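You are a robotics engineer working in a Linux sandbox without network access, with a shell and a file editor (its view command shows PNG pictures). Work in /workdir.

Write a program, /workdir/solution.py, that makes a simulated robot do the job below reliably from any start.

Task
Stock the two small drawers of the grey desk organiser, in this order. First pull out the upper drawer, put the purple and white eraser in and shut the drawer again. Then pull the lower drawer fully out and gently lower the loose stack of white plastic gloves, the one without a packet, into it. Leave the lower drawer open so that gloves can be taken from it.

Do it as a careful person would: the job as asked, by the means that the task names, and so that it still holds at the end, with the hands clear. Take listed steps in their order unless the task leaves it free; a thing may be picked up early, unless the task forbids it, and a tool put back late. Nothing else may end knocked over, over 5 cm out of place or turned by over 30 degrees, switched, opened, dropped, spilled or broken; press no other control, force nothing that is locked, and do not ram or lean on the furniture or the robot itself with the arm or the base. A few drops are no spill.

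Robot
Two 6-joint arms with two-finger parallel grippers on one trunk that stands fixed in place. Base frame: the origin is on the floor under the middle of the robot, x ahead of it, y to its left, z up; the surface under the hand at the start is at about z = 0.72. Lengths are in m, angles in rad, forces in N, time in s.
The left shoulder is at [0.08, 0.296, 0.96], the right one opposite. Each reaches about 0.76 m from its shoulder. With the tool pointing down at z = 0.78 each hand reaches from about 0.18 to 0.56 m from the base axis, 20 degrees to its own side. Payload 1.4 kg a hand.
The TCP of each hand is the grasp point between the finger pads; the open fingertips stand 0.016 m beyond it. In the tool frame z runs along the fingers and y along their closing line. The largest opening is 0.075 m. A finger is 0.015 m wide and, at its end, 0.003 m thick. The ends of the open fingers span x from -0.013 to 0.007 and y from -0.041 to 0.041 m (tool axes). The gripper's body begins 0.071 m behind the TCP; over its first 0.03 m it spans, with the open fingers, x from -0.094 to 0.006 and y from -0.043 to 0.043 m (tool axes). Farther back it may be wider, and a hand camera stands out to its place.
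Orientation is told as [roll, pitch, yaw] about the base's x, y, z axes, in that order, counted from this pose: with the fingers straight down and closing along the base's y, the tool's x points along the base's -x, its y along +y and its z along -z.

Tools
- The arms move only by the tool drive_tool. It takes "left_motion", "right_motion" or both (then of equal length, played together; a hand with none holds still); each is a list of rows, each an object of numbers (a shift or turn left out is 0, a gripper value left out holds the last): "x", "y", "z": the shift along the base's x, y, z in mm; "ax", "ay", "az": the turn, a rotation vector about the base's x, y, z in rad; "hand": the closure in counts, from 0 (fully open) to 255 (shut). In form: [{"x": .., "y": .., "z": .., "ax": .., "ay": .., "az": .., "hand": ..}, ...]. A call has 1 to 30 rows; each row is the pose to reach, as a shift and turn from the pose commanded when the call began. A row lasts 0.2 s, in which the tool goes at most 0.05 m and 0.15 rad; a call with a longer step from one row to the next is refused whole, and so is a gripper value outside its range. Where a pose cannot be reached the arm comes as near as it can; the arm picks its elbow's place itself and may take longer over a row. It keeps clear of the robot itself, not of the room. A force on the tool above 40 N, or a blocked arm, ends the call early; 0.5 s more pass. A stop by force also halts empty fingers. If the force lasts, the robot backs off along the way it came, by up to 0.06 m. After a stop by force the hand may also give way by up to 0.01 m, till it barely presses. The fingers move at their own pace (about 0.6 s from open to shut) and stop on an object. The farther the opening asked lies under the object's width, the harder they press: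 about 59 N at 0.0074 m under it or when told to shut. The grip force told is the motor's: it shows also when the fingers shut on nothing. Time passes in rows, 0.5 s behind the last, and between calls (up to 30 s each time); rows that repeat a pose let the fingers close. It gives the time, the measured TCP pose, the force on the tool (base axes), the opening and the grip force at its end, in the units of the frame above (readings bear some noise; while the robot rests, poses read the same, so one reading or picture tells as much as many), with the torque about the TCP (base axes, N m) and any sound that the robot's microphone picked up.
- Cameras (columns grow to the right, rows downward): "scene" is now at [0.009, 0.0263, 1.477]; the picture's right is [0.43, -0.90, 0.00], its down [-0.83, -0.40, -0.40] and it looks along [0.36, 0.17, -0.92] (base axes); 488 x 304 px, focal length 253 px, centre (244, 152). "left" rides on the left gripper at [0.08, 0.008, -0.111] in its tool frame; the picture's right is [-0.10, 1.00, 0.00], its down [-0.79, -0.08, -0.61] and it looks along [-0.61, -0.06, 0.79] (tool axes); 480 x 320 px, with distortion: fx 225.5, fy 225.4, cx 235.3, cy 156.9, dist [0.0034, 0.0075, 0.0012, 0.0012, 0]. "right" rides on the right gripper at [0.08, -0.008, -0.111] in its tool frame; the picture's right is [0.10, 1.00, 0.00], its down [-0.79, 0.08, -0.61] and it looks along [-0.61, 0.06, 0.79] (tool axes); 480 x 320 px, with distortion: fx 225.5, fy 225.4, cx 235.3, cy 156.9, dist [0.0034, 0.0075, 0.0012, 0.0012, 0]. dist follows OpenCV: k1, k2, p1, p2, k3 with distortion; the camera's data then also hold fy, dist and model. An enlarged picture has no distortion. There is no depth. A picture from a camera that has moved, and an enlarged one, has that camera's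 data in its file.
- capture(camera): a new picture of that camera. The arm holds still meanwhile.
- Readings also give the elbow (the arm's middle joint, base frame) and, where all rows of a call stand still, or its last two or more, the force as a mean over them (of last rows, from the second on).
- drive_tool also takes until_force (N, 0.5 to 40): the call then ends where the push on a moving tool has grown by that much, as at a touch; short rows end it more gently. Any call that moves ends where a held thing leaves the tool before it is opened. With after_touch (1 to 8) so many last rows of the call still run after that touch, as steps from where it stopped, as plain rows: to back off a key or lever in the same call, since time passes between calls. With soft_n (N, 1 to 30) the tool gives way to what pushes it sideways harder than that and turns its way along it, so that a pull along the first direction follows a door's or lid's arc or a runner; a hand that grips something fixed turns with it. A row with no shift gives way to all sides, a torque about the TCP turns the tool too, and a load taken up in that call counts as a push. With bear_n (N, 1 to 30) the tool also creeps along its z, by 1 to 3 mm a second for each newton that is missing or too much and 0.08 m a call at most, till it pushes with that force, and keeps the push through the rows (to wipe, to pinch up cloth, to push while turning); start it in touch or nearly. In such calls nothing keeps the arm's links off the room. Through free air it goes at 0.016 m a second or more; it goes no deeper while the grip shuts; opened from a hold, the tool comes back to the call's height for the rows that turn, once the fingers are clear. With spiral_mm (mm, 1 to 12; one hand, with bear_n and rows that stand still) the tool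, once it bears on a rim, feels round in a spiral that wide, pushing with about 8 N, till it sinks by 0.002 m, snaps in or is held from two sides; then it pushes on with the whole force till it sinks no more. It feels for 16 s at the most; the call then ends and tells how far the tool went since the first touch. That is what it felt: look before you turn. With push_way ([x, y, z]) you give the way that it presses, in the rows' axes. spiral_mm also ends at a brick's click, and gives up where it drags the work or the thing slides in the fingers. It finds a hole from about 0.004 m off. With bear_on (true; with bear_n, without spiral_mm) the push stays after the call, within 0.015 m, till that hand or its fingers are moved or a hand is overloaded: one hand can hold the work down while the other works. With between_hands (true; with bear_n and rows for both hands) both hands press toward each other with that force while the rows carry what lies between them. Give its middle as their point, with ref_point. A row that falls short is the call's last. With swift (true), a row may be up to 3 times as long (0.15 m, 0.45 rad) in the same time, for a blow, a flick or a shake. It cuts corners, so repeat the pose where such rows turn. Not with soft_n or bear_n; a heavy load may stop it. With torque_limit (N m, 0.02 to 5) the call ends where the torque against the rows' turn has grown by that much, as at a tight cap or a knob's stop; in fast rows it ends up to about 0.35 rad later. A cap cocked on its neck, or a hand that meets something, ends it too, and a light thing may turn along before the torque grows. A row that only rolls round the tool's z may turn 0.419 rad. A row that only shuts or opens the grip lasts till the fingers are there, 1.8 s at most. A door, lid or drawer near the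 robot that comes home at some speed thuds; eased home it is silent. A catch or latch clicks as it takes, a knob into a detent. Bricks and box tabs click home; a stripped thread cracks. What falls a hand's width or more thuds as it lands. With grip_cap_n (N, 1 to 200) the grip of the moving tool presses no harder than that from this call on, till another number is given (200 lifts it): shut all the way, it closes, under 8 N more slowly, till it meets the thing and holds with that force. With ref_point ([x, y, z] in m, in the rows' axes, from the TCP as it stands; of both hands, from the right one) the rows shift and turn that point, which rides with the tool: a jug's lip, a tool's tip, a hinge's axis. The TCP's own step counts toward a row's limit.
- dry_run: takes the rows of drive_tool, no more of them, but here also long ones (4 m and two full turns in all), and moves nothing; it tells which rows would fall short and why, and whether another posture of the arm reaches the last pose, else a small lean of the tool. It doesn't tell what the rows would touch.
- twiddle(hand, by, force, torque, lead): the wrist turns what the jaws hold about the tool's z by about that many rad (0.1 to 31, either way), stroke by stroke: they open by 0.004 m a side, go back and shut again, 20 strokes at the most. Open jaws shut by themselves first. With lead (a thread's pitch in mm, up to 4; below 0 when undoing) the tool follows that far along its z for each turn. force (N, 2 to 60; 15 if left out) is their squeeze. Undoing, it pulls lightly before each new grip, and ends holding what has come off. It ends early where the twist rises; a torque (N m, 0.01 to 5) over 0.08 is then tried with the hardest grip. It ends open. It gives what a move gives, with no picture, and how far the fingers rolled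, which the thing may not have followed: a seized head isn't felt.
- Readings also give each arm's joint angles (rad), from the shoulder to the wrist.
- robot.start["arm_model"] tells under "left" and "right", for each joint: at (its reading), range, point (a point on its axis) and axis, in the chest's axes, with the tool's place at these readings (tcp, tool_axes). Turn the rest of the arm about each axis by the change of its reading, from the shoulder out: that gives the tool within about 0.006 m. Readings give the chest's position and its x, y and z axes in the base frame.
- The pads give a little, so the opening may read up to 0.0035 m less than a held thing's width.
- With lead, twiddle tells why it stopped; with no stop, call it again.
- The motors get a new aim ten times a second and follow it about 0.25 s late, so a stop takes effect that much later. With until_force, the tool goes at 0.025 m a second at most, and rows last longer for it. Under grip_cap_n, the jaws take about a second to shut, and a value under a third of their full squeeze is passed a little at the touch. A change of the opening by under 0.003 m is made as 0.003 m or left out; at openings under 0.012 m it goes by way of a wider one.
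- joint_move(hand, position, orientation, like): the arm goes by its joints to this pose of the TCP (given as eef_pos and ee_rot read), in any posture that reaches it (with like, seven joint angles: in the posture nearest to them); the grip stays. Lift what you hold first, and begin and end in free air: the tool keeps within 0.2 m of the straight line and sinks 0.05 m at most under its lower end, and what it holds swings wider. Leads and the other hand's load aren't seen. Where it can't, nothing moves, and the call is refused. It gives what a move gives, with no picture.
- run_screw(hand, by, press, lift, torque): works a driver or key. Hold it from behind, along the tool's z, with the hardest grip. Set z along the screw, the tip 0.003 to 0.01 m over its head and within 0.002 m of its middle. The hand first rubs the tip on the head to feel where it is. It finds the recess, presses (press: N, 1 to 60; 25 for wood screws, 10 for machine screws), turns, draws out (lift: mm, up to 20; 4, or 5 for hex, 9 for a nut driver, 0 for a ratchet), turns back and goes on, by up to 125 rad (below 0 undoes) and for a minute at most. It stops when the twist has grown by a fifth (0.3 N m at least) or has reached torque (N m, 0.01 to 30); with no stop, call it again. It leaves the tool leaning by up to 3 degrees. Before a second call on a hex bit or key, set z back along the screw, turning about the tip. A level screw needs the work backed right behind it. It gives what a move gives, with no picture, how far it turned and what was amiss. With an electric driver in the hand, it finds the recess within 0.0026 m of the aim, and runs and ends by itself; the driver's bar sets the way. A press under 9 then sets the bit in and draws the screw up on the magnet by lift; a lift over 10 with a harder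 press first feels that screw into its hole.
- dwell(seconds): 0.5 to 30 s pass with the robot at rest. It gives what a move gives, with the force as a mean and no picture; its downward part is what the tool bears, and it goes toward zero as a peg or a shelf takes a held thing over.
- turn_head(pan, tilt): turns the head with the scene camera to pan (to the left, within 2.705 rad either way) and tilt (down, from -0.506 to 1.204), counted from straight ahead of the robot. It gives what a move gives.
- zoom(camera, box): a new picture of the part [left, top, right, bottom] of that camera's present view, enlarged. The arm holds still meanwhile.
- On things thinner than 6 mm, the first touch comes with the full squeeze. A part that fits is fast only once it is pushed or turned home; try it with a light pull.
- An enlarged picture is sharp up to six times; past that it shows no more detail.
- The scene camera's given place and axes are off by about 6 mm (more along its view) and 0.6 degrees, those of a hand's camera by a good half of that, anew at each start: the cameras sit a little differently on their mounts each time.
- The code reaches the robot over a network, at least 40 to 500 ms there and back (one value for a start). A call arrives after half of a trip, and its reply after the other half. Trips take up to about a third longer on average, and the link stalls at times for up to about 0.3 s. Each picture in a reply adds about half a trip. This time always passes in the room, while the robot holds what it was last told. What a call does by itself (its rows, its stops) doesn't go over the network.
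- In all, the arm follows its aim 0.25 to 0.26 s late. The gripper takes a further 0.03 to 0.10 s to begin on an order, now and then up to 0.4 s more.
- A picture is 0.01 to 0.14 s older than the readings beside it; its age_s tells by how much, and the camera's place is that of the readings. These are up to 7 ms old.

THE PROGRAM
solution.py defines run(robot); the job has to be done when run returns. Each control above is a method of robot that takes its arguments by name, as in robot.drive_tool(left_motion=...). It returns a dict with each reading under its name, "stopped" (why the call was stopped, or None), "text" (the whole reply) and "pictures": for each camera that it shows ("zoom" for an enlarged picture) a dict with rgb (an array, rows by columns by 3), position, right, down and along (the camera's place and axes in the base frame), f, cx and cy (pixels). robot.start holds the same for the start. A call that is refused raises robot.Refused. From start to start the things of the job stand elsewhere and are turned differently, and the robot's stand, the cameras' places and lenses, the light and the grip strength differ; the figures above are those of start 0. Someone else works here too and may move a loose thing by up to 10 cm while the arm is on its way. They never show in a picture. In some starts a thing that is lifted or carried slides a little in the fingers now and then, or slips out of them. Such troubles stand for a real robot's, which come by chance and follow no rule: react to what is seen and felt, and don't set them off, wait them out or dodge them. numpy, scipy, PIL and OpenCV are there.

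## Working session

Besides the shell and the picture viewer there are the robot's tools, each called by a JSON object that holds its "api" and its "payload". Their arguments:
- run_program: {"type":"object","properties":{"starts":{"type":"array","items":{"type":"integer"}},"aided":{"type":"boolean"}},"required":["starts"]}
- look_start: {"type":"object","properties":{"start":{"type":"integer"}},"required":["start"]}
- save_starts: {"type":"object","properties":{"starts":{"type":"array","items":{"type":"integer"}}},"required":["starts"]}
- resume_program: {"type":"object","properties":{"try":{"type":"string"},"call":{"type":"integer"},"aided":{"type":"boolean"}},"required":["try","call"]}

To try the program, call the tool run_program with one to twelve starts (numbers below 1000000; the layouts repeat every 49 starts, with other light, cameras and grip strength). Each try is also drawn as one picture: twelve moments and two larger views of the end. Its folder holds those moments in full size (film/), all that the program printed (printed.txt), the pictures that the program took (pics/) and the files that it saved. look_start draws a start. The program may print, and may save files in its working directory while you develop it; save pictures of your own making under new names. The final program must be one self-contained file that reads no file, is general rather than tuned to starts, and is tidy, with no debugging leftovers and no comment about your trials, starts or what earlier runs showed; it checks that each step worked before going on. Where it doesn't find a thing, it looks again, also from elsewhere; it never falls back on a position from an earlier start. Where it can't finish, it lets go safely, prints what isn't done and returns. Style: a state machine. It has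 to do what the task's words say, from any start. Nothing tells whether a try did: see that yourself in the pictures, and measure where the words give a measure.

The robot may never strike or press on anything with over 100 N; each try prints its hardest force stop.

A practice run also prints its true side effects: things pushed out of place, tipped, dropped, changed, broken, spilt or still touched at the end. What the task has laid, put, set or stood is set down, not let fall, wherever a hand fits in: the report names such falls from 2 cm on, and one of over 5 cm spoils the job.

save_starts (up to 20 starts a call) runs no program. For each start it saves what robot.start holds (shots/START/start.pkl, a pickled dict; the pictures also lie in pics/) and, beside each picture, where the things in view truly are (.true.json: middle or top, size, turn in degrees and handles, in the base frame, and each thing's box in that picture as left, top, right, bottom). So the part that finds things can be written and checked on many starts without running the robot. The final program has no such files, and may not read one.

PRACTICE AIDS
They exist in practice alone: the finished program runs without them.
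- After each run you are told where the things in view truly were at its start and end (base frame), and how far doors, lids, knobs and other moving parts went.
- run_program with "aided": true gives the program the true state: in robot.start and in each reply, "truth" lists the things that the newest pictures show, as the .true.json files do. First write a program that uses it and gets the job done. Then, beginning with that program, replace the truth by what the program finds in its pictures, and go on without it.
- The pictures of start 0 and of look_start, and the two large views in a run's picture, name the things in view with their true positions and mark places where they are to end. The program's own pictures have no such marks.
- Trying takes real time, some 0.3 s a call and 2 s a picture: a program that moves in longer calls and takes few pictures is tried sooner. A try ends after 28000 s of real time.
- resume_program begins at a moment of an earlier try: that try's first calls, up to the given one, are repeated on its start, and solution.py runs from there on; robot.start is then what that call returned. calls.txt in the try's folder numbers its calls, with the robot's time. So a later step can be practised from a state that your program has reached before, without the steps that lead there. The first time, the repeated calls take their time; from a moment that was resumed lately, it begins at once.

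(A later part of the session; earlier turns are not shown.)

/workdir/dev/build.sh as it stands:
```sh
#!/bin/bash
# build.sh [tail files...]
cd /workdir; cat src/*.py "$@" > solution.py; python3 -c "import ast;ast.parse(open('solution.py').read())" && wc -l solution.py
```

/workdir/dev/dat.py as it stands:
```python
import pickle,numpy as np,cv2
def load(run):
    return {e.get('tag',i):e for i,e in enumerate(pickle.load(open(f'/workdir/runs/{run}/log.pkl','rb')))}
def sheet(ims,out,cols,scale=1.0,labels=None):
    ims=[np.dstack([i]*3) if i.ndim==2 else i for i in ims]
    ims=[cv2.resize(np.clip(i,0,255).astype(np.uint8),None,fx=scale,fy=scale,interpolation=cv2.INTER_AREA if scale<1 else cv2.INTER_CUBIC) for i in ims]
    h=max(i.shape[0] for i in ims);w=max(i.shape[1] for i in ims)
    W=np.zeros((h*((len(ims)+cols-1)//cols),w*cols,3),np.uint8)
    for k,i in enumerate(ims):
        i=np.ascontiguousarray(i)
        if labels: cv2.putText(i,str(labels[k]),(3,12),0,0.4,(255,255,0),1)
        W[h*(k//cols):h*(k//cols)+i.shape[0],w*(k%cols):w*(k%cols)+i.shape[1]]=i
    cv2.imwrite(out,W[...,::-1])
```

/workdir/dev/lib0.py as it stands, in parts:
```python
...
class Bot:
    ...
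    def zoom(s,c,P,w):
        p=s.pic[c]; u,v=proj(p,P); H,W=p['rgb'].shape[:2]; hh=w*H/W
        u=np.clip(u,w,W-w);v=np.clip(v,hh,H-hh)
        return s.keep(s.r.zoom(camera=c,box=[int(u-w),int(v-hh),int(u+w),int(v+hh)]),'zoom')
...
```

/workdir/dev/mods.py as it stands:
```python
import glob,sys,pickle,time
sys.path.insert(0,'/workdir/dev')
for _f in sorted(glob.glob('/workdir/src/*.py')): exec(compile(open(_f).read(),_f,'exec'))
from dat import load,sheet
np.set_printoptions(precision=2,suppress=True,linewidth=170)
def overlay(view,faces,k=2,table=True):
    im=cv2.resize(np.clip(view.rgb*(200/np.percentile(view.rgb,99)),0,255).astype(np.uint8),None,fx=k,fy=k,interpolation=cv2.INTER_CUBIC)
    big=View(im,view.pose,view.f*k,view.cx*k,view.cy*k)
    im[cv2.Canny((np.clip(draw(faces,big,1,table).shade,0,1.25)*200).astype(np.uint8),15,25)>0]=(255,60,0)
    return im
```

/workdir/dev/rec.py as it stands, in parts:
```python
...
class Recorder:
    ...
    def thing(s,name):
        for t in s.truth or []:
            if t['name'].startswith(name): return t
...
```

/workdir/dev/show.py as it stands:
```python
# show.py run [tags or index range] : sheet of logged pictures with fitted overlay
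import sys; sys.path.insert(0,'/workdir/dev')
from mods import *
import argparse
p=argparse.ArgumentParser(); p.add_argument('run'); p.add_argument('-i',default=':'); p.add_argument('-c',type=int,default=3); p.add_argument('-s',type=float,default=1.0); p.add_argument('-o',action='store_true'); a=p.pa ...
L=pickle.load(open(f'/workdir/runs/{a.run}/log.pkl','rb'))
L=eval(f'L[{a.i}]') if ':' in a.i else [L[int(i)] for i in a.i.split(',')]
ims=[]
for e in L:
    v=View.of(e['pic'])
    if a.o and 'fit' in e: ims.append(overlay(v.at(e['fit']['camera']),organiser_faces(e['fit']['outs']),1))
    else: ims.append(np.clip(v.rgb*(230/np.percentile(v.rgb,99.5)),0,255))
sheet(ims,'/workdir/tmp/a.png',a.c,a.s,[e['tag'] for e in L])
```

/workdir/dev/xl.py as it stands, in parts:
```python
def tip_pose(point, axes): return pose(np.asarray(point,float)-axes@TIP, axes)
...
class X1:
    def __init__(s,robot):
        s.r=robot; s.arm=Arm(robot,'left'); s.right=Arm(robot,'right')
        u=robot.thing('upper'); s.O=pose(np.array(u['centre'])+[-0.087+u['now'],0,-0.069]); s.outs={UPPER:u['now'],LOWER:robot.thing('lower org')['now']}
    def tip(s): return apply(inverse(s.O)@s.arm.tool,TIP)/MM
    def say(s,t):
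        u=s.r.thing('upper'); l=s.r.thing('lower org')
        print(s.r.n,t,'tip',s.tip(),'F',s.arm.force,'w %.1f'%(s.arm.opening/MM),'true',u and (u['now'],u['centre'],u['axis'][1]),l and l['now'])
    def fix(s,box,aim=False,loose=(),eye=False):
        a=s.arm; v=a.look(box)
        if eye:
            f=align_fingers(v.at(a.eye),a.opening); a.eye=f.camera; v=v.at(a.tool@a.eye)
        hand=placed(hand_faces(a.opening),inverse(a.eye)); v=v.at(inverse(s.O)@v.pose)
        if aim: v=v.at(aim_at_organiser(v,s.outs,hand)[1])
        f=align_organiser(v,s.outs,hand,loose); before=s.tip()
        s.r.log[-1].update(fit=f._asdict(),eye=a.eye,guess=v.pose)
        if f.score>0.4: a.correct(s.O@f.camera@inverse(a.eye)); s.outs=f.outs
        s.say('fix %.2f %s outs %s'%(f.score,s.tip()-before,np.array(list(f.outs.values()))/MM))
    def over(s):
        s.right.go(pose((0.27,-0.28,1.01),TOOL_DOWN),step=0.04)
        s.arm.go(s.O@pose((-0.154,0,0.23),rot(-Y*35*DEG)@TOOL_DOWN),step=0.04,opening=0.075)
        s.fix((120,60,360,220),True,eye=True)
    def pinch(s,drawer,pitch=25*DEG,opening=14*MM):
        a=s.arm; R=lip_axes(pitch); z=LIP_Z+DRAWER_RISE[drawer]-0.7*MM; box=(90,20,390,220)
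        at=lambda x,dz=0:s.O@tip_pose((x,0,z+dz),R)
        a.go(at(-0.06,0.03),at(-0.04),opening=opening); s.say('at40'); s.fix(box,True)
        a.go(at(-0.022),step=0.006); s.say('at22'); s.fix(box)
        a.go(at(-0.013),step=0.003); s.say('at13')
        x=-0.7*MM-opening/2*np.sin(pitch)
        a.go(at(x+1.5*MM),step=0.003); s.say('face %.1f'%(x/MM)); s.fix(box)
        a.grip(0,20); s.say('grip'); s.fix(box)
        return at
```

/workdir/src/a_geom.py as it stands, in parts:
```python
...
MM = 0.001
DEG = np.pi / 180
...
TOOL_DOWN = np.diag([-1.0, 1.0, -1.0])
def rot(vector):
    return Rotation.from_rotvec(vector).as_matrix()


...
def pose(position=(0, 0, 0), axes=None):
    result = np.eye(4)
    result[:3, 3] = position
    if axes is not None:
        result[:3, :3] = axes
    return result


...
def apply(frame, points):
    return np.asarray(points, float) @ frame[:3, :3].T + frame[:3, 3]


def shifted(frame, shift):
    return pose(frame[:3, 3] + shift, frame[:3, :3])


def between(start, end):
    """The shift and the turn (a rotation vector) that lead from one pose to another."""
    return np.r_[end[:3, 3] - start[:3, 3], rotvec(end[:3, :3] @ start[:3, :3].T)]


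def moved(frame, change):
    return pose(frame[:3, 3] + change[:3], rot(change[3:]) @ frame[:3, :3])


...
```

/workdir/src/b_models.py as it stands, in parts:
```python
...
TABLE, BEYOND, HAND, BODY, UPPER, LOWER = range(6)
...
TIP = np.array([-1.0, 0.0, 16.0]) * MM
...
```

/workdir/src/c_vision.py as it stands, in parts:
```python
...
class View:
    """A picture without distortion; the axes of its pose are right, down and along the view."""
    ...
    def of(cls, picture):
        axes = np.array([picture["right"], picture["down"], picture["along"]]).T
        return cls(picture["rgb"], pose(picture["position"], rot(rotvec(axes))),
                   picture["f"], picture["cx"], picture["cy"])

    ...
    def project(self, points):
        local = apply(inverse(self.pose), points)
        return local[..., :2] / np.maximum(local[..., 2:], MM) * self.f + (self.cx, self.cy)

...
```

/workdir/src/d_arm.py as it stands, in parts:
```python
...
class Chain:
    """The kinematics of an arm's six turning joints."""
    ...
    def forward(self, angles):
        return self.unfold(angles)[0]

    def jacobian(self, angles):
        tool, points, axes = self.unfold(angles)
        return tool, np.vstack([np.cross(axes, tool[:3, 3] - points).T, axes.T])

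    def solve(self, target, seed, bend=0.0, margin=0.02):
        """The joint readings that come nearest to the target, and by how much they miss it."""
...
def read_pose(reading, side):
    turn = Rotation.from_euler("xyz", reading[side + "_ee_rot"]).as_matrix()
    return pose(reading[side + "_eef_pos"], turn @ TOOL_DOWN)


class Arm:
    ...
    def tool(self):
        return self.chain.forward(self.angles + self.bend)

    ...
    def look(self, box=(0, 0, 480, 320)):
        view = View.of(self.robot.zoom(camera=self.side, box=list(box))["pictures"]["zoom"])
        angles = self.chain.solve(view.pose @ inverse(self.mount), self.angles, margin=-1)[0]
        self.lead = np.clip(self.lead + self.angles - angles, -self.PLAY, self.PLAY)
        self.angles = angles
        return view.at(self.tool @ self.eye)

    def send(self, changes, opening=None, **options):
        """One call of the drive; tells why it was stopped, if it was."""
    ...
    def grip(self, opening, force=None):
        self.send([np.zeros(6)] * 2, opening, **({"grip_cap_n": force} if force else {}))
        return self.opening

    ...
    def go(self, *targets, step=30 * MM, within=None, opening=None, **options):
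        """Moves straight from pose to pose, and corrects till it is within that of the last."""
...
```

{"api": "run_program", "payload": {"starts": [0], "aided": true}}

```text
start 0: the program ran to its end; ended at 117 s after 54 calls; force stops 0; side effects: none; picture: runs/011_start0/film.png
truly, at the start (base frame, m): upper organiser drawer middle [0.645, 0.188, 0.789], slid to 0.0 (shut 0.0, open 0.145); eraser middle [0.382, 0.304, 0.726], turned 136.0 degrees; lower organiser drawer middle [0.645, 0.188, 0.739], slid to 0.0 (shut 0.0, open 0.145); loose stack of plastic gloves middle [0.403, -0.021, 0.723], its own corners [[0.336, -0.078, 0.722], [0.469, -0.08, 0.723], [0.459, 0.059, 0.723], [0.328, 0.039, 0.722]], 100% lying open; lower drawer top [0.646, 0.188, 0.728], turned -90.0 degrees; pen middle [0.588, -0.415, 0.725], turned -84.0 degrees; pen middle [0.618, -0.41, 0.725], turned -94.0 degrees; marker pen middle [0.653, -0.42, 0.729], turned -87.0 degrees; glue stick middle [0.7, -0.372, 0.768], turned -70.0 degrees; antiseptic tube middle [0.75, -0.455, 0.776], turned -120.0 degrees; lid middle [0.81, -0.445, 0.81], turned -130.0 degrees
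truly, at the end (base frame, m): upper organiser drawer middle [0.644, 0.187, 0.789], slid to 0.0 (shut 0.0, open 0.145); eraser middle [0.382, 0.304, 0.726], turned 136.0 degrees; lower organiser drawer middle [0.499, 0.186, 0.739], slid to 0.1445 (shut 0.0, open 0.145); loose stack of plastic gloves middle [0.508, 0.153, 0.748], its own corners [[0.534, 0.064, 0.736], [0.504, 0.162, 0.777], [0.486, 0.178, 0.732], [0.459, 0.123, 0.728]], 72% lying open; lower drawer top [0.5, 0.186, 0.728], turned -90.0 degrees; packet of large gloves middle [0.511, 0.592, 0.723], its own corners [[0.397, 0.5, 0.721], [0.513, 0.505, 0.72], [0.513, 0.68, 0.72], [0.399, 0.684, 0.726]], 75% lying open; pen middle [0.588, -0.415, 0.725], turned -84.0 degrees
truly, parts that move: upper organiser drawer slides from 0 (shut) to 145 (open) mm: 0 at the start, 0 to 0 on the way, 0 at the end; lower organiser drawer slides from 0 (shut) to 145 (open) mm: 0 at the start, 0 to 144.5 on the way, 144.5 at the end
0.3   49.7] F [ 1.9  1.4 -1.6] w 4.3 true (0.0, [0.644, 0.187, 0.789], -0.01) 0.1443
21 fix 0.59 [-1.  -1.1 -0.6] outs [  0.  142.5] tip [-167.    -3.5   57.2] F [ 1.4  1.5 -3.3] w 14.3 true (0.0, [0.644, 0.187, 0.789], -0.01) 0.1445
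24 fix 0.59 [-6.8  1.8  9.7] outs [  0.  142.5] tip [-78.9   1.  130.6] F [-5.5  0.7  0.7] w 50.2 true (0.0, [0.644, 0.187, 0.789], -0.01) 0.1445
28 above tip [-153.6 -210.6   26.7] F [0.7 0.8 0.8] w 50.2 true (0.0, [0.644, 0.187, 0.789], -0.01) 0.1445
29 bear tip [-149.6 -214.    13.6] F [-2.2  3.3  6.6] w 50.2 true (0.0, [0.644, 0.187, 0.789], -0.01) 0.1445
  call 31 capture None {'taken': ''}
   gloves {'centre': [0.407, -0.024, 0.723], 'top_z': 0.726, 'own_corners': [[0.34, -0.081, 0.722], [0.472, -0.084, 0.722], [0.463, 0.055, 0.723], [0.333, 0.036, 0.722]], 'lies_open': 1.0}
33 pinched tip [-143.6 -219.9   13.8] F [-3.5  3.7  7.7] w 3.1 true (0.0, [0.644, 0.187, 0.789], -0.01) 0.1445
   gloves {'centre': [0.41, -0.027, 0.725], 'top_z': 0.749, 'own_corners': [[0.344, -0.084, 0.722], [0.464, -0.082, 0.735], [0.462, 0.048, 0.731], [0.336, 0.032, 0.722]], 'lies_open': 1.0}
   gloves {'centre': [0.388, -0.008, 0.725], 'top_z': 0.755, 'own_corners': [[0.319, -0.063, 0.722], [0.438, -0.063, 0.735], [0.444, 0.066, 0.726], [0.314, 0.054, 0.722]], 'lies_open': 1.0}
38 lifted tip [-159.5 -205.1  146.8] F [-2.   2.3 -3.2] w 3.1 true (0.0, [0.644, 0.187, 0.789], -0.01) 0.1445
   gloves {'centre': [0.408, -0.022, 0.797], 'top_z': 0.887, 'own_corners': [[0.376, -0.082, 0.722], [0.404, -0.073, 0.833], [0.411, 0.046, 0.813], [0.382, 0.034, 0.722]], 'lies_open': 0.53}
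42 fix 0.32 [0. 0. 0.] outs [  0.  142.5] tip [-72.9  -0.7 150.5] F [-5.1 -0.4 -0.2] w 3.1 true (0.0, [0.644, 0.187, 0.789], -0.01) 0.1445
   gloves {'centre': [0.499, 0.156, 0.809], 'top_z': 0.895, 'own_corners': [[0.535, 0.077, 0.735], [0.491, 0.133, 0.843], [0.465, 0.208, 0.807], [0.46, 0.116, 0.725]], 'lies_open': 0.6}
   gloves {'centre': [0.509, 0.153, 0.767], 'top_z': 0.825, 'own_corners': [[0.548, 0.061, 0.733], [0.512, 0.135, 0.782], [0.491, 0.193, 0.731], [0.457, 0.117, 0.729]], 'lies_open': 0.7}
   gloves {'centre': [0.508, 0.151, 0.748], 'top_z': 0.779, 'own_corners': [[0.53, 0.065, 0.736], [0.506, 0.157, 0.776], [0.486, 0.176, 0.731], [0.459, 0.123, 0.729]], 'lies_open': 0.67}
   gloves {'centre': [0.508, 0.153, 0.748], 'top_z': 0.779, 'own_corners': [[0.534, 0.064, 0.736], [0.504, 0.162, 0.777], [0.486, 0.178, 0.732], [0.459, 0.123, 0.728]], 'lies_open': 0.72}
```

```bash
cd /workdir; python3 dev/show.py 011_start0 -i 11: -c 4 -s 0.8
```

```text
(no output)
```

View /workdir/tmp/a.png

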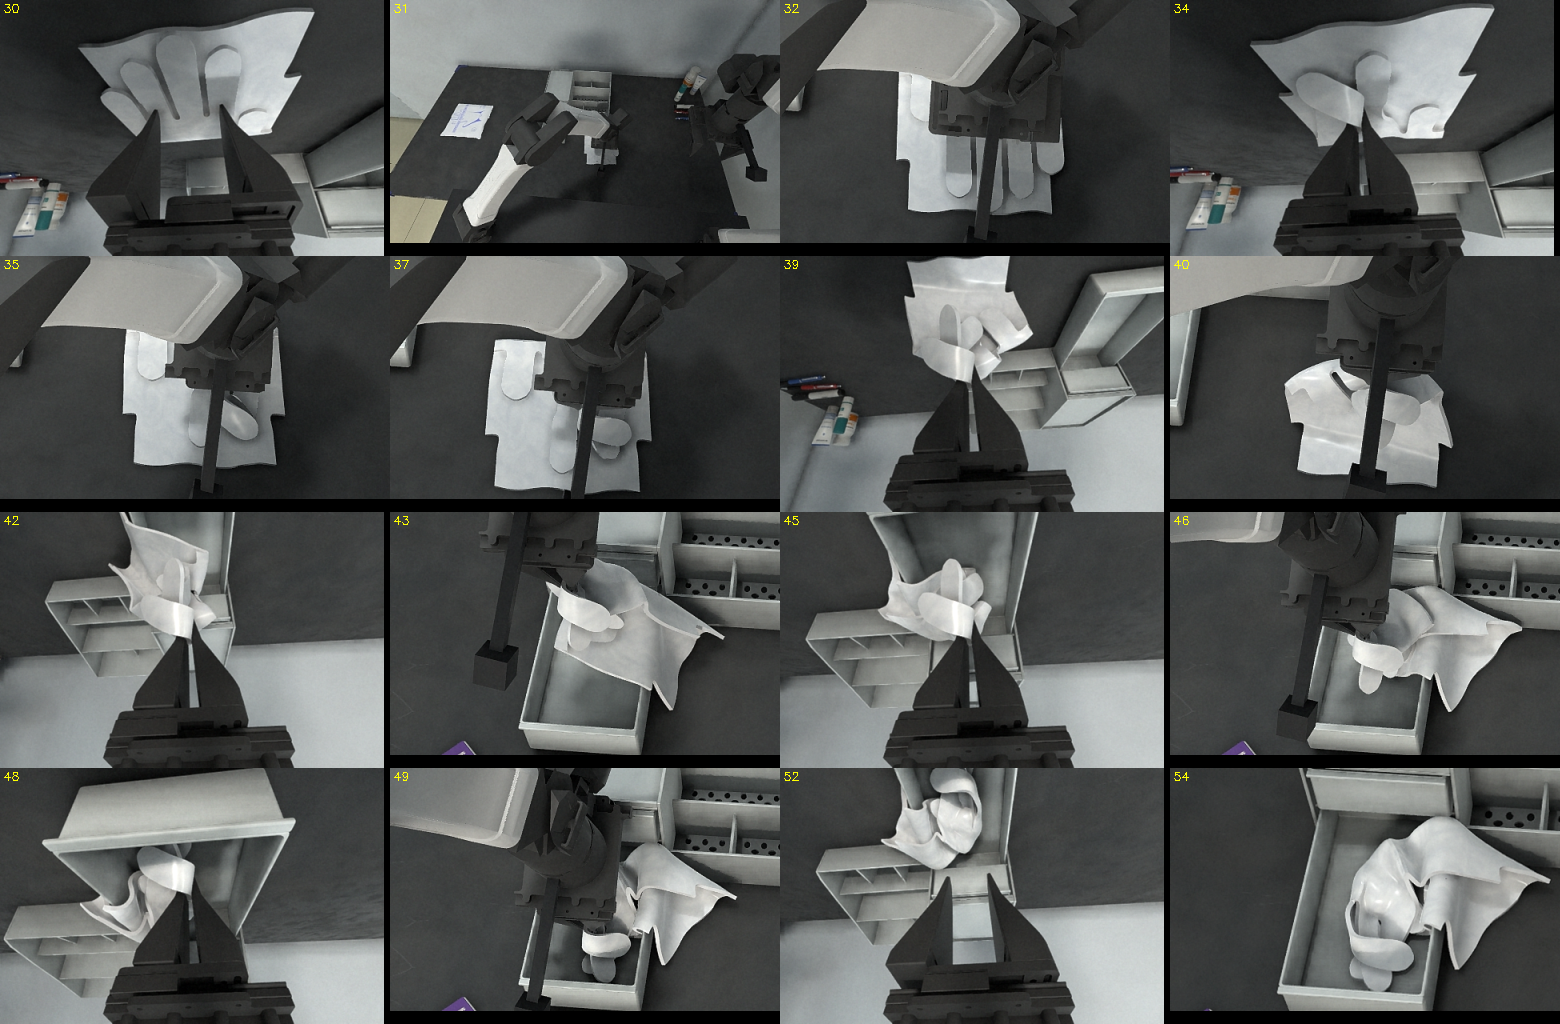

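```bash
cd /workdir && cat >> dev/xl.py <<'E'
import os,re
def scene(r,P,w,say=True):
    if r.sv is None: r.sv=View.of(r.capture(camera='scene')['pictures']['scene']); r.log.pop()
    u,v=r.sv.project(np.array(P)); h=w*304/488
    r.zoom(camera='scene',box=[int(u-w),int(v-h),int(u+w),int(v+h)])
    g=r.thing('loose')
    if say: print('   G',g and (g['centre'],g['top_z'],g['own_corners']))
def which(robot):
    K={(0.554,0.304):0,(0.554,0.406):1,(0.604,0.311):2,(0.604,0.5):3,(0.554,0.51):4,(0.604,0.4):5,(0.604,0.391):6,(0.554,0.443):7,(0.554,0.208):8}
    e=robot.thing('eraser'); return K.get((robot.thing('upper')['handles'][0][0],e and e['centre'][1]))
E
cat > dev/x3.py <<'E'
def main(robot):
    print(os.getcwd(),os.path.exists('/workdir/src'))
    k=which(robot); back,force={0:(0.018,4),1:(0.038,4),2:(0.066,14),4:(0.118,5)}[k]
    x=X1(robot); x.say=lambda t:None; robot.turn_head(pan=0.1,tilt=1.0); x.over(); a=x.arm
    g=robot.thing('loose'); c=np.array(g['own_corners']); G=np.array(g['centre']); G[0]=(c[1,0]+c[2,0])/2-back; G[2]=0.72
    x.right.go(pose(G+(-0.12,-0.17,0.16),rot(Z*50*DEG)@rot(-Y*50*DEG)@TOOL_DOWN),step=0.04)
    R=rot(-Y*25*DEG)@TOOL_DOWN
    a.go(tip_pose(G+Z*0.08,R),tip_pose(G+Z*0.02,R)); print(a.tool[:3,3]/MM)
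    a.send([np.zeros(6)]*8,bear_n=force,push_way=[0,0,-1]); print(a.tool[:3,3]/MM,a.force); a.look()
    a.grip(0,30); print(a.tool[:3,3]/MM,a.force,a.opening); a.look()
    a.go(tip_pose(G+Z*0.08,R),step=0.02); x.right.look()
    a.go(tip_pose(G+Z*0.22,R),step=0.02); print(a.opening); a.look(); x.right.look(); scene(robot,G+Z*0.13,70)
E
dev/build.sh dev/rec.py dev/xl.py dev/x3.py
```

```text
641 solution.py
```

{"api": "run_program", "payload": {"starts": [0,1,2,4], "aided": true}}

```text
start 0: the program ran to its end; ended at 43 s after 17 calls; force stops 0; side effects: spare gloves is still touched; picture: runs/012_start0/film.png
truly, at the start (base frame, m): upper organiser drawer middle [0.645, 0.188, 0.789], slid to 0.0 (shut 0.0, open 0.145); eraser middle [0.382, 0.304, 0.726], turned 136.0 degrees; lower organiser drawer middle [0.645, 0.188, 0.739], slid to 0.0 (shut 0.0, open 0.145); loose stack of plastic gloves middle [0.403, -0.021, 0.723], its own corners [[0.336, -0.078, 0.722], [0.469, -0.08, 0.723], [0.459, 0.059, 0.723], [0.328, 0.039, 0.722]], 100% lying open; lower drawer top [0.646, 0.188, 0.728], turned -90.0 degrees; pen middle [0.588, -0.415, 0.725], turned -84.0 degrees; pen middle [0.618, -0.41, 0.725], turned -94.0 degrees; marker pen middle [0.653, -0.42, 0.729], turned -87.0 degrees; glue stick middle [0.7, -0.372, 0.768], turned -70.0 degrees; antiseptic tube middle [0.75, -0.455, 0.776], turned -120.0 degrees; lid middle [0.81, -0.445, 0.81], turned -130.0 degrees
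truly, at the end (base frame, m): upper organiser drawer middle [0.645, 0.188, 0.789], slid to 0.0 (shut 0.0, open 0.145); eraser middle [0.382, 0.304, 0.726], turned 136.0 degrees; lower organiser drawer middle [0.645, 0.188, 0.739], slid to 0.0 (shut 0.0, open 0.145); loose stack of plastic gloves middle [0.419, -0.019, 0.917], its own corners [[0.384, -0.044, 0.851], [0.448, -0.055, 0.945], [0.434, 0.023, 0.906], [0.39, 0.06, 0.879]], 51% lying open; desk organiser middle [0.65, 0.1, 0.776], turned -90.0 degrees; pen middle [0.588, -0.415, 0.725], turned -84.0 degrees; pen middle [0.618, -0.41, 0.725], turned -94.0 degrees; marker pen middle [0.653, -0.42, 0.729], turned -87.0 degrees; glue stick middle [0.7, -0.372, 0.768], turned -70.0 degrees
truly, parts that move: upper organiser drawer slides from 0 (shut) to 145 (open) mm: 0 at the start, 0 to 0 on the way, 0 at the end; lower organiser drawer slides from 0 (shut) to 145 (open) mm: 0 at the start, 0 to 0 on the way, 0 at the end
/workdir/runs/012_start0 True
[438.6 -22.5 756.6]
[440.5 -24.1 755.2] [-4.5  4.8  5.8]
[448.4 -31.  757.3] [-0.8  0.8  5.3] 0.0065
0.0062
  call 16 capture None {'taken': ''}
   G ([0.419, -0.019, 0.917], 0.966, [[0.384, -0.044, 0.851], [0.448, -0.055, 0.945], [0.433, 0.023, 0.907], [0.391, 0.06, 0.879]])

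start 1: the program ran to its end; ended at 33 s after 17 calls; force stops 0; side effects: spare gloves is still touched; picture: runs/012_start1/film.png
truly, at the start (base frame, m): upper organiser drawer middle [0.645, 0.188, 0.789], slid to 0.0 (shut 0.0, open 0.145); eraser middle [0.441, 0.406, 0.726], turned 25.0 degrees; lower organiser drawer middle [0.645, 0.188, 0.739], slid to 0.0 (shut 0.0, open 0.145); loose stack of plastic gloves middle [0.403, -0.021, 0.723], its own corners [[0.336, -0.078, 0.722], [0.469, -0.08, 0.723], [0.459, 0.059, 0.723], [0.328, 0.039, 0.722]], 100% lying open; pen middle [0.588, -0.415, 0.725], turned -84.0 degrees; pen middle [0.618, -0.41, 0.725], turned -94.0 degrees; marker pen middle [0.653, -0.42, 0.729], turned -87.0 degrees; glue stick middle [0.7, -0.372, 0.768], turned -70.0 degrees; antiseptic tube middle [0.75, -0.455, 0.776], turned -120.0 degrees; lid middle [0.81, -0.445, 0.81], turned -130.0 degrees
truly, at the end (base frame, m): upper organiser drawer middle [0.645, 0.188, 0.789], slid to 0.0 (shut 0.0, open 0.145); eraser middle [0.441, 0.406, 0.726], turned 25.0 degrees; lower organiser drawer middle [0.645, 0.188, 0.739], slid to 0.0 (shut 0.0, open 0.145); loose stack of plastic gloves middle [0.433, -0.018, 0.894], its own corners [[0.454, -0.073, 0.803], [0.436, -0.066, 0.934], [0.4, 0.011, 0.92], [0.427, 0.023, 0.794]], 44% lying open; desk organiser middle [0.65, 0.1, 0.776], turned -90.0 degrees; pen middle [0.588, -0.415, 0.725], turned -84.0 degrees; pen middle [0.618, -0.41, 0.725], turned -94.0 degrees; marker pen middle [0.653, -0.42, 0.729], turned -87.0 degrees
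truly, parts that move: upper organiser drawer slides from 0 (shut) to 145 (open) mm: 0 at the start, 0 to 0 on the way, 0 at the end; lower organiser drawer slides from 0 (shut) to 145 (open) mm: 0 at the start, 0 to 0 on the way, 0 at the end
/workdir/runs/012_start1 True
[417.8 -20.8 753.1]
[421.8 -25.4 739.4] [-2.3  2.1  5.5]
[426.6 -27.3 740.4] [-1.2  1.2  6. ] 0.0056
0.0056
  call 16 capture None {'taken': ''}
   G ([0.433, -0.018, 0.894], 0.958, [[0.454, -0.073, 0.803], [0.436, -0.066, 0.934], [0.4, 0.011, 0.92], [0.427, 0.023, 0.794]])

start 2: the program ran to its end; ended at 41 s after 17 calls; force stops 0; side effects: spare gloves is still touched; picture: runs/012_start2/film.png
truly, at the start (base frame, m): upper organiser drawer middle [0.695, 0.188, 0.789], slid to 0.0 (shut 0.0, open 0.145); eraser middle [0.454, 0.311, 0.726], turned 24.0 degrees; lower organiser drawer middle [0.695, 0.188, 0.739], slid to 0.0 (shut 0.0, open 0.145); loose stack of plastic gloves middle [0.453, -0.021, 0.723], its own corners [[0.386, -0.078, 0.722], [0.518, -0.081, 0.723], [0.509, 0.059, 0.723], [0.378, 0.039, 0.722]], 100% lying open
truly, at the end (base frame, m): upper organiser drawer middle [0.695, 0.188, 0.789], slid to 0.0 (shut 0.0, open 0.145); eraser middle [0.454, 0.311, 0.726], turned 24.0 degrees; lower organiser drawer middle [0.695, 0.188, 0.739], slid to 0.0 (shut 0.0, open 0.145); loose stack of plastic gloves middle [0.441, -0.018, 0.91], its own corners [[0.378, -0.036, 0.88], [0.486, -0.049, 0.867], [0.475, 0.02, 0.865], [0.371, 0.004, 0.905]], 40% lying open; desk organiser middle [0.7, 0.1, 0.776], turned -90.0 degrees; pen middle [0.638, -0.415, 0.725], turned -84.0 degrees; pen middle [0.668, -0.41, 0.725], turned -94.0 degrees
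truly, parts that move: upper organiser drawer slides from 0 (shut) to 145 (open) mm: 0 at the start, 0 to 0 on the way, 0 at the end; lower organiser drawer slides from 0 (shut) to 145 (open) mm: 0 at the start, 0 to 0 on the way, 0 at the end
/workdir/runs/012_start2 True
[440.4 -21.6 757.4]
[454.2 -30.  755.8] [-4.8  4.  11.6]
[462.3 -40.1 756.6] [-1.5  2.4  9.8] 0.007
0.0069
  call 16 capture None {'taken': ''}
   G ([0.441, -0.018, 0.91], 0.956, [[0.378, -0.036, 0.88], [0.486, -0.049, 0.868], [0.475, 0.02, 0.865], [0.371, 0.004, 0.905]])

start 4: the program ran to its end; ended at 14 s after 6 calls; force stops 0; side effects: none; picture: runs/012_start4/film.png
truly, at the start (base frame, m): upper organiser drawer middle [0.645, 0.238, 0.789], slid to 0.0 (shut 0.0, open 0.145); eraser middle [0.526, 0.51, 0.726], turned 23.0 degrees; lower organiser drawer middle [0.645, 0.238, 0.739], slid to 0.0 (shut 0.0, open 0.145); loose stack of plastic gloves middle [0.403, 0.029, 0.723], its own corners [[0.336, -0.028, 0.722], [0.469, -0.03, 0.723], [0.459, 0.109, 0.723], [0.328, 0.089, 0.722]], 100% lying open; pen middle [0.588, -0.365, 0.725], turned -84.0 degrees; pen middle [0.618, -0.36, 0.725], turned -94.0 degrees; marker pen middle [0.653, -0.37, 0.729], turned -87.0 degrees; glue stick middle [0.7, -0.322, 0.768], turned -70.0 degrees; antiseptic tube middle [0.75, -0.405, 0.776], turned -120.0 degrees; lid middle [0.81, -0.395, 0.81], turned -130.0 degrees; pill bottle middle [0.81, -0.395, 0.768], turned -130.0 degrees
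truly, at the end (base frame, m): upper organiser drawer middle [0.645, 0.238, 0.789], slid to 0.0 (shut 0.0, open 0.145); eraser middle [0.526, 0.51, 0.726], turned 23.0 degrees; lower organiser drawer middle [0.645, 0.238, 0.739], slid to 0.0 (shut 0.0, open 0.145); loose stack of plastic gloves middle [0.403, 0.029, 0.723], its own corners [[0.336, -0.028, 0.722], [0.469, -0.03, 0.723], [0.459, 0.109, 0.723], [0.328, 0.089, 0.722]], 100% lying open; desk organiser middle [0.65, 0.15, 0.776], turned -90.0 degrees; pen middle [0.588, -0.365, 0.725], turned -84.0 degrees
truly, parts that move: upper organiser drawer slides from 0 (shut) to 145 (open) mm: 0 at the start, 0 to 0 on the way, 0 at the end; lower organiser drawer slides from 0 (shut) to 145 (open) mm: 0 at the start, 0 to 0 on the way, 0 at the end
/workdir/runs/012_start4 True
  call 5 drive_tool None {'right hand out of reach, approached as far as the arm can': "row 19 (row 19: the arm would meet the robot's body; short by 0.008 m and 0.052 rad)"}
 ~~~~~~~~~~^^^^^^^^^^^^^^^^^^^^^^^^^^^^^^^^^^^^^^^^^^^^^^^^^^^^^^^^^^^^^^^^^^^^^^^^^^^^^
  File "solution.py", line 546, in go
    stopped = self.follow([row for start, end in zip(corners, corners[1:])
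                           for row in self.line(start, end, step)], opening, **options)
  File "solution.py", line 525, in follow
    stopped = self.send(changes, opening, **options)
  File "solution.py", line 509, in send
    self.note(self.robot.drive_tool(**{self.side + "_motion": rows}, **options))
              ~~~~~~~~~~~~~~~~~~~~~^^^^^^^^^^^^^^^^^^^^^^^^^^^^^^^^^^^^^^^^^^^^
  File "solution.py", line 566, in call
    r=f(**kw); s.n+=1
           ~~~~~~~~~~~~^^
Refused: row 1 steps farther than a row can; nothing moved
```

```bash
cd /workdir; cat > dev/multi.py <<'E'
# multi.py runprefix slice scale [starts]: one row per start
import sys,glob; sys.path.insert(0,'/workdir/dev')
from mods import *
ims=[];lab=[];rows=[]
for d in sorted(glob.glob(f'/workdir/runs/{sys.argv[1]}_start*'),key=lambda s:int(s.split('start')[1])):
    if len(sys.argv)>4 and d.split('start')[1] not in sys.argv[4].split(','): continue
    L=pickle.load(open(d+'/log.pkl','rb')); a=sys.argv[2]
    L=eval(f'L[{a}]') if ':' in a else [L[int(i)] for i in a.split(',')]
    rows.append([(np.clip(e['pic']['rgb']*(230/np.percentile(e['pic']['rgb'],99.5)),0,255),d.split('start')[1]+':'+e['tag']) for e in L])
n=max(map(len,rows))
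for r in rows:
    for im,l in r+[(np.zeros((8,8,3)),'')]*(n-len(r)): ims.append(im); lab.append(l)
sheet(ims,'/workdir/tmp/a.png',n,float(sys.argv[3]),lab)
E
python3 dev/multi.py 012 1: 0.55
```

```text
(no output)
```

View /workdir/tmp/a.png

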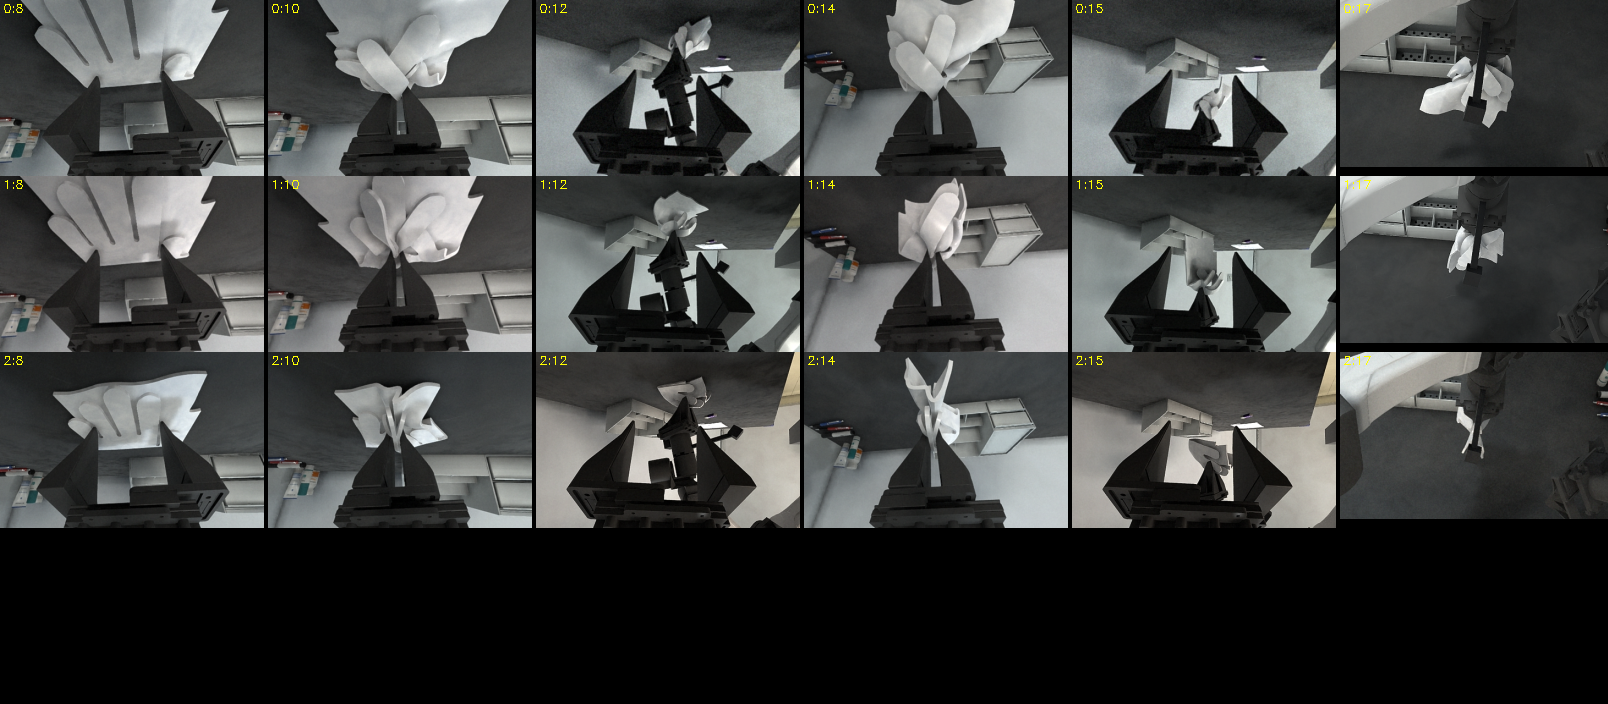

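```bash
cd /workdir && cat > dev/an5.py <<'E'
from mods import *
import glob
def rows_of(run):
    st=pickle.load(open(f'{run}/start.pkl','rb')); C=pickle.load(open(f'{run}/calls.pkl','rb'))
    ch=Chain(st['arm_model']['left'],pose(st['chest position'])); cmd=read_pose(st,'left'); out=[]
    q=np.array(st['left_joint angles'])[ch.joints]; qc=q
    for i,(n,kw,r) in enumerate(C):
        if n!='drive_tool' or 'left_motion' not in kw: continue
        if 'bear_n' in kw or r['stopped']: break
        row=kw['left_motion'][-1]; cmd=moved(cmd,np.array([row[k] for k in('x','y','z','ax','ay','az')])*[MM,MM,MM,1,1,1])
        q0,qc0=q,qc
        q=ch.solve(read_pose(r,'left'),np.array(r['left_joint angles'])[ch.joints],margin=-1)[0]; qc=ch.solve(cmd,q,margin=-1)[0]
        tau=ch.jacobian(q)[1].T@np.r_[r['left_wrist_force'],r['left_torque']]
        out.append((i+1,qc-q,tau,q-q0,qc-qc0,len(kw['left_motion'])))
    return out
if __name__=='__main__':
    np.set_printoptions(precision=1)
    A=[]
    for run in ['011_start0','012_start0','012_start1','012_start2']:
        o=rows_of('/workdir/runs/'+run); A+=o; print(run)
        for i,l,t,dq,dc,n in o: print(i,n,'lead',l*1000,'tau*10',t*10,'dq',np.round(dq*1000))
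    l=np.array([a[1] for a in A]);t=np.array([a[2] for a in A])
    for j in range(6):
        p=np.polyfit(l[:,j],t[:,j],1); print(j,p[0],p[1],np.std(t[:,j]-np.polyval(p,l[:,j])))
E
cd dev; python3 an5.py
```

```text
011_start0
3 18 lead [ 3.4 -5.9  7.8 -8.5  6.4  5.3] tau*10 [-0.7 -6.  -9.7 -4.  -0.   0.2] dq [ 198. -111.  421. -904.  216.  135.]
5 30 lead [ 1.3  9.   4.  -5.5  6.8 -9.1] tau*10 [ -0.1 -15.5  -9.   -5.2   1.9  -1.8] dq [  116.   608.   367. -1300.   204. -1431.]
6 10 lead [-3.8 10.5 -4.5 -7.6 -6.  -5. ] tau*10 [-2.9 -9.9  1.3 -2.5  4.4 -0.6] dq [ -33.  263. -116. -196.  -14. -176.]
8 6 lead [ -1.9 -12.9  -4.5   3.5  -0.3   5.2] tau*10 [ 3.3 18.2 12.1  6.5 -2.3  1.4] dq [-24. -20. -89. 122. -32.   3.]
10 5 lead [-1.2 12.3 -8.4  3.9  4.4 -5.4] tau*10 [ 1.3 -7.1  4.8 -0.7  3.1  0.2] dq [-10.  12. -35.  -1.   1.  -7.]
11 6 lead [ -4.5   9.6 -10.8  -2.7  -6.4  -6.9] tau*10 [ 4.5 -4.9  5.7 -0.1  2.5  0.4] dq [ -9.  21. -42.  39. -11.  -5.]
13 2 lead [-3.2  8.1 -6.1  9.6 -6.4 -5. ] tau*10 [-0.7 -7.2  3.6 -1.4  2.9  0.6] dq [ -1.   1.  -5. -12.   0.  -2.]
15 11 lead [ 9.2 -9.8  6.1 11.1  4.8 12.1] tau*10 [-1.9  8.7 -2.   2.1 -2.9  0. ] dq [  90.  -78.  269. -176.   75.   49.]
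17 12 lead [ 8.6 -3.6  2.1  3.6 -1.   7.2] tau*10 [-6.3  4.3  0.3  1.8  0.9 -1. ] dq [ 164.  -49.  264. -162.  140.  114.]
19 2 lead [ 4.8 -2.9 -5.1 12.3  0.4  7.2] tau*10 [ 0.7  0.8 -0.1  0.4 -0.4 -0.3] dq [ 4. -1.  7. -9. -1. -0.]
20 5 lead [ 6.8 -7.9  0.7  9.7 12.7  1.6] tau*10 [-5.7  9.1  3.5  3.7 -1.4  1.3] dq [ 52. -61.  63.  24.  36.  52.]
22 30 lead [ -2.9   9.8 -11.5   6.8  -5.1   8. ] tau*10 [-2.1  2.3 18.2 11.9  2.4  0.1] dq [-288. -407. -563. 1274. -309.  837.]
23 15 lead [-2.9 10.2 -6.3 -0.4 -4.5  5.2] tau*10 [ 3.3  2.4 16.  12.6 -1.2 -0.6] dq [-171.  213. -451.  435. -200.  558.]
25 14 lead [ 5.9 13.2 -7.2  2.4 11.3  4.9] tau*10 [-4.3 -1.5  4.7  5.2  1.3 -1.6] dq [ 523.  238. -273.  149.  181.  498.]
27 7 lead [ 3.4 13.8  2.7 -4.1  4.2 -0.2] tau*10 [-5.2 -3.4 -1.7 -0.1  1.3  0. ] dq [   6.  135.   96. -234.   14.   -7.]
012_start0
3 18 lead [ 3.8 -5.7  6.5 -8.1  4.4  2.2] tau*10 [ -2.3  -4.3 -10.8  -6.1   0.5  -0.2] dq [ 198. -111.  423. -904.  218.  138.]
6 26 lead [ 4.4 19.8  1.  -0.7 -0.5  2. ] tau*10 [-1.6 -7.5 -2.2  1.4  0.8 -0.2] dq [ 352.  980. -647.  -49.   65.  414.]
012_start1
3 17 lead [  3.7   3.1  12.4 -12.6   5.2   5.8] tau*10 [-3.6 -5.5 -3.9  0.3  1.5 -0.6] dq [ 279.    8.  308. -883.  217.  216.]
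6 24 lead [  2.6  10.3   7.8 -10.6   1.2  -1.2] tau*10 [ 3.9 -3.8 -0.   1.8 -1.2 -0.1] dq [ 417.  856. -492. -153.  104.  432.]
012_start2
3 17 lead [  2.3  10.1   5.  -12.5   3.9   1.6] tau*10 [-0.7 -4.9 -4.7 -1.1  0.6 -0.1] dq [ 269.  219.   82. -894.  192.  216.]
6 24 lead [ 2.3 22.7 -6.9  2.5 -8.4  1.1] tau*10 [-1.6 -5.9 -2.5  0.4  1.1 -0.5] dq [ 404.  842. -528.   12.   95.  387.]
0 -44.53154294662761 -0.02009770511698767 0.24427989946035802
1 -48.73592180851311 0.06643789318718468 0.5591788694691795
2 -79.34935217300561 0.055542604162641264 0.5135180102338235
3 24.195235219126005 0.13711316667869436 0.4254565292140234
4 -10.36180041858993 0.08911757600601747 0.17066634625359797
5 0.684786157590013 -0.017247269116568792 0.07529414710252832
```

```bash
cd /workdir && python3 - <<'E'
s=open('dev/xl.py').read()
s=s.replace('''        a.go(at(-0.022),step=0.006); s.say('at22'); s.fix(box)
        a.go(at(-0.013),step=0.003); s.say('at13')
''','''        a.go(at(-0.026),step=0.006); s.fix(box)
        at=lambda x,dz=0:tip_pose(apply(s.O,(x,0,z+dz)),a.tool[:3,:3])
        a.go(at(-0.014),step=0.003); s.say('at14')
''').replace("at(-0.06,0.03),at(-0.04)","at(-0.07,0.03),at(-0.05)").replace("x+1.5*MM","x+1.0*MM")
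s=s.replace("def say(s,t):\n","def say(s,t):\n        if not s.loud: return\n").replace("s.r=robot;","s.r=robot; s.loud=False; s.scores=[];")
s=s.replace("        if f.score>0.4:","        s.scores.append(round(f.score,2))\n        if f.score>0.4:")
s+="START=int(os.getcwd().split('start')[-1])\n"
open('dev/xl.py','w').write(s)
E
cat > dev/x4.py <<'E'
K=np.array([80,80,80,10,10,10.])
def press(a,F):
    tool,J=a.chain.jacobian(a.angles); dq=J.T@np.r_[0,0,-F,0,0,0]/K
    ch=between(tool,a.chain.forward(a.angles+dq)); a.send([ch*k/4 for k in (1,2,3,4)]); return ch
def main(robot):
    mode,force=[('bear',14),('bear',8),('ff',10),('ff',18)][START%4]
    x=X1(robot); robot.turn_head(pan=0.1,tilt=1.0); x.over(); a=x.arm
    x.pinch(LOWER,30*DEG); box=(90,20,390,220); o=[x.tip().round(1),a.opening]
    for d in (0.03,0.148):
        t=x.tip()[0]; a.go(shifted(a.tool,-X*(d-x.outs[LOWER])),step=0.008); x.outs[LOWER]+=(t-x.tip()[0])*MM; x.fix(box,loose=(LOWER,))
    a.grip(0.014); a.go(shifted(a.tool,(-0.02,0,0.008)),step=0.01); x.outs[LOWER]=0.1445
    print(mode,force,o,x.scores)
    R=rot(-Y*25*DEG)@TOOL_DOWN; full=(0,0,480,320)
    D=apply(x.O,(-0.072,0,0))
    a.go(shifted(a.tool,(0,0,0.06)),tip_pose(D+(-0.09,0,0.17),R),opening=0.075); x.fix(full,True); atdrawer=a.bend.copy()
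    G=np.array(robot.thing('loose')['centre']); G[2]=0.72
    a.go(tip_pose(G+Z*0.12,R)); x.fix(full,True); G=np.array(robot.thing('loose')['centre']); G[2]=0.72
    a.go(tip_pose(G+Z*0.018,R)); P=lambda:(apply(a.tool,TIP)-G)/MM
    if mode=='bear': a.send([np.zeros(6)]*10,bear_n=force,push_way=[0,0,-1]); p=P(); ch=np.zeros(6)
    else: a.send([np.zeros(6)]*8,bear_n=2,push_way=[0,0,-1]); p=P(); ch=press(a,force)
    p1=P(); F=a.force; a.look(); a.grip(0,30); print(p,p1,F,P(),a.opening)
    if mode=='ff': a.send([-ch*k/3 for k in (1,2,3)])
    a.go(shifted(a.tool,Z*0.05),tip_pose(G+Z*0.18,R),step=0.015); a.look()
    a.bend=atdrawer
    a.go(tip_pose(D+Z*0.18,R),step=0.02); x.fix(full,True); scene(robot,D+Z*0.08,55,False); print(x.tip(),x.scores[-3:]); g=robot.thing('loose'); print((np.array(g['own_corners'])-apply(a.tool,TIP))/MM)
    a.go(tip_pose(D+Z*0.09,R),step=0.008); a.look()
    a.go(tip_pose(D+Z*0.025,R),step=0.008); a.look()
    a.grip(0.03); a.go(tip_pose(D+Z*0.13,R),step=0.01); a.look()
    a.go(tip_pose(D+(-0.15,0.2,0.2),R)); scene(robot,D+Z*0.03,40)
E
dev/build.sh dev/rec.py dev/xl.py dev/x4.py
```

```text
662 solution.py
```

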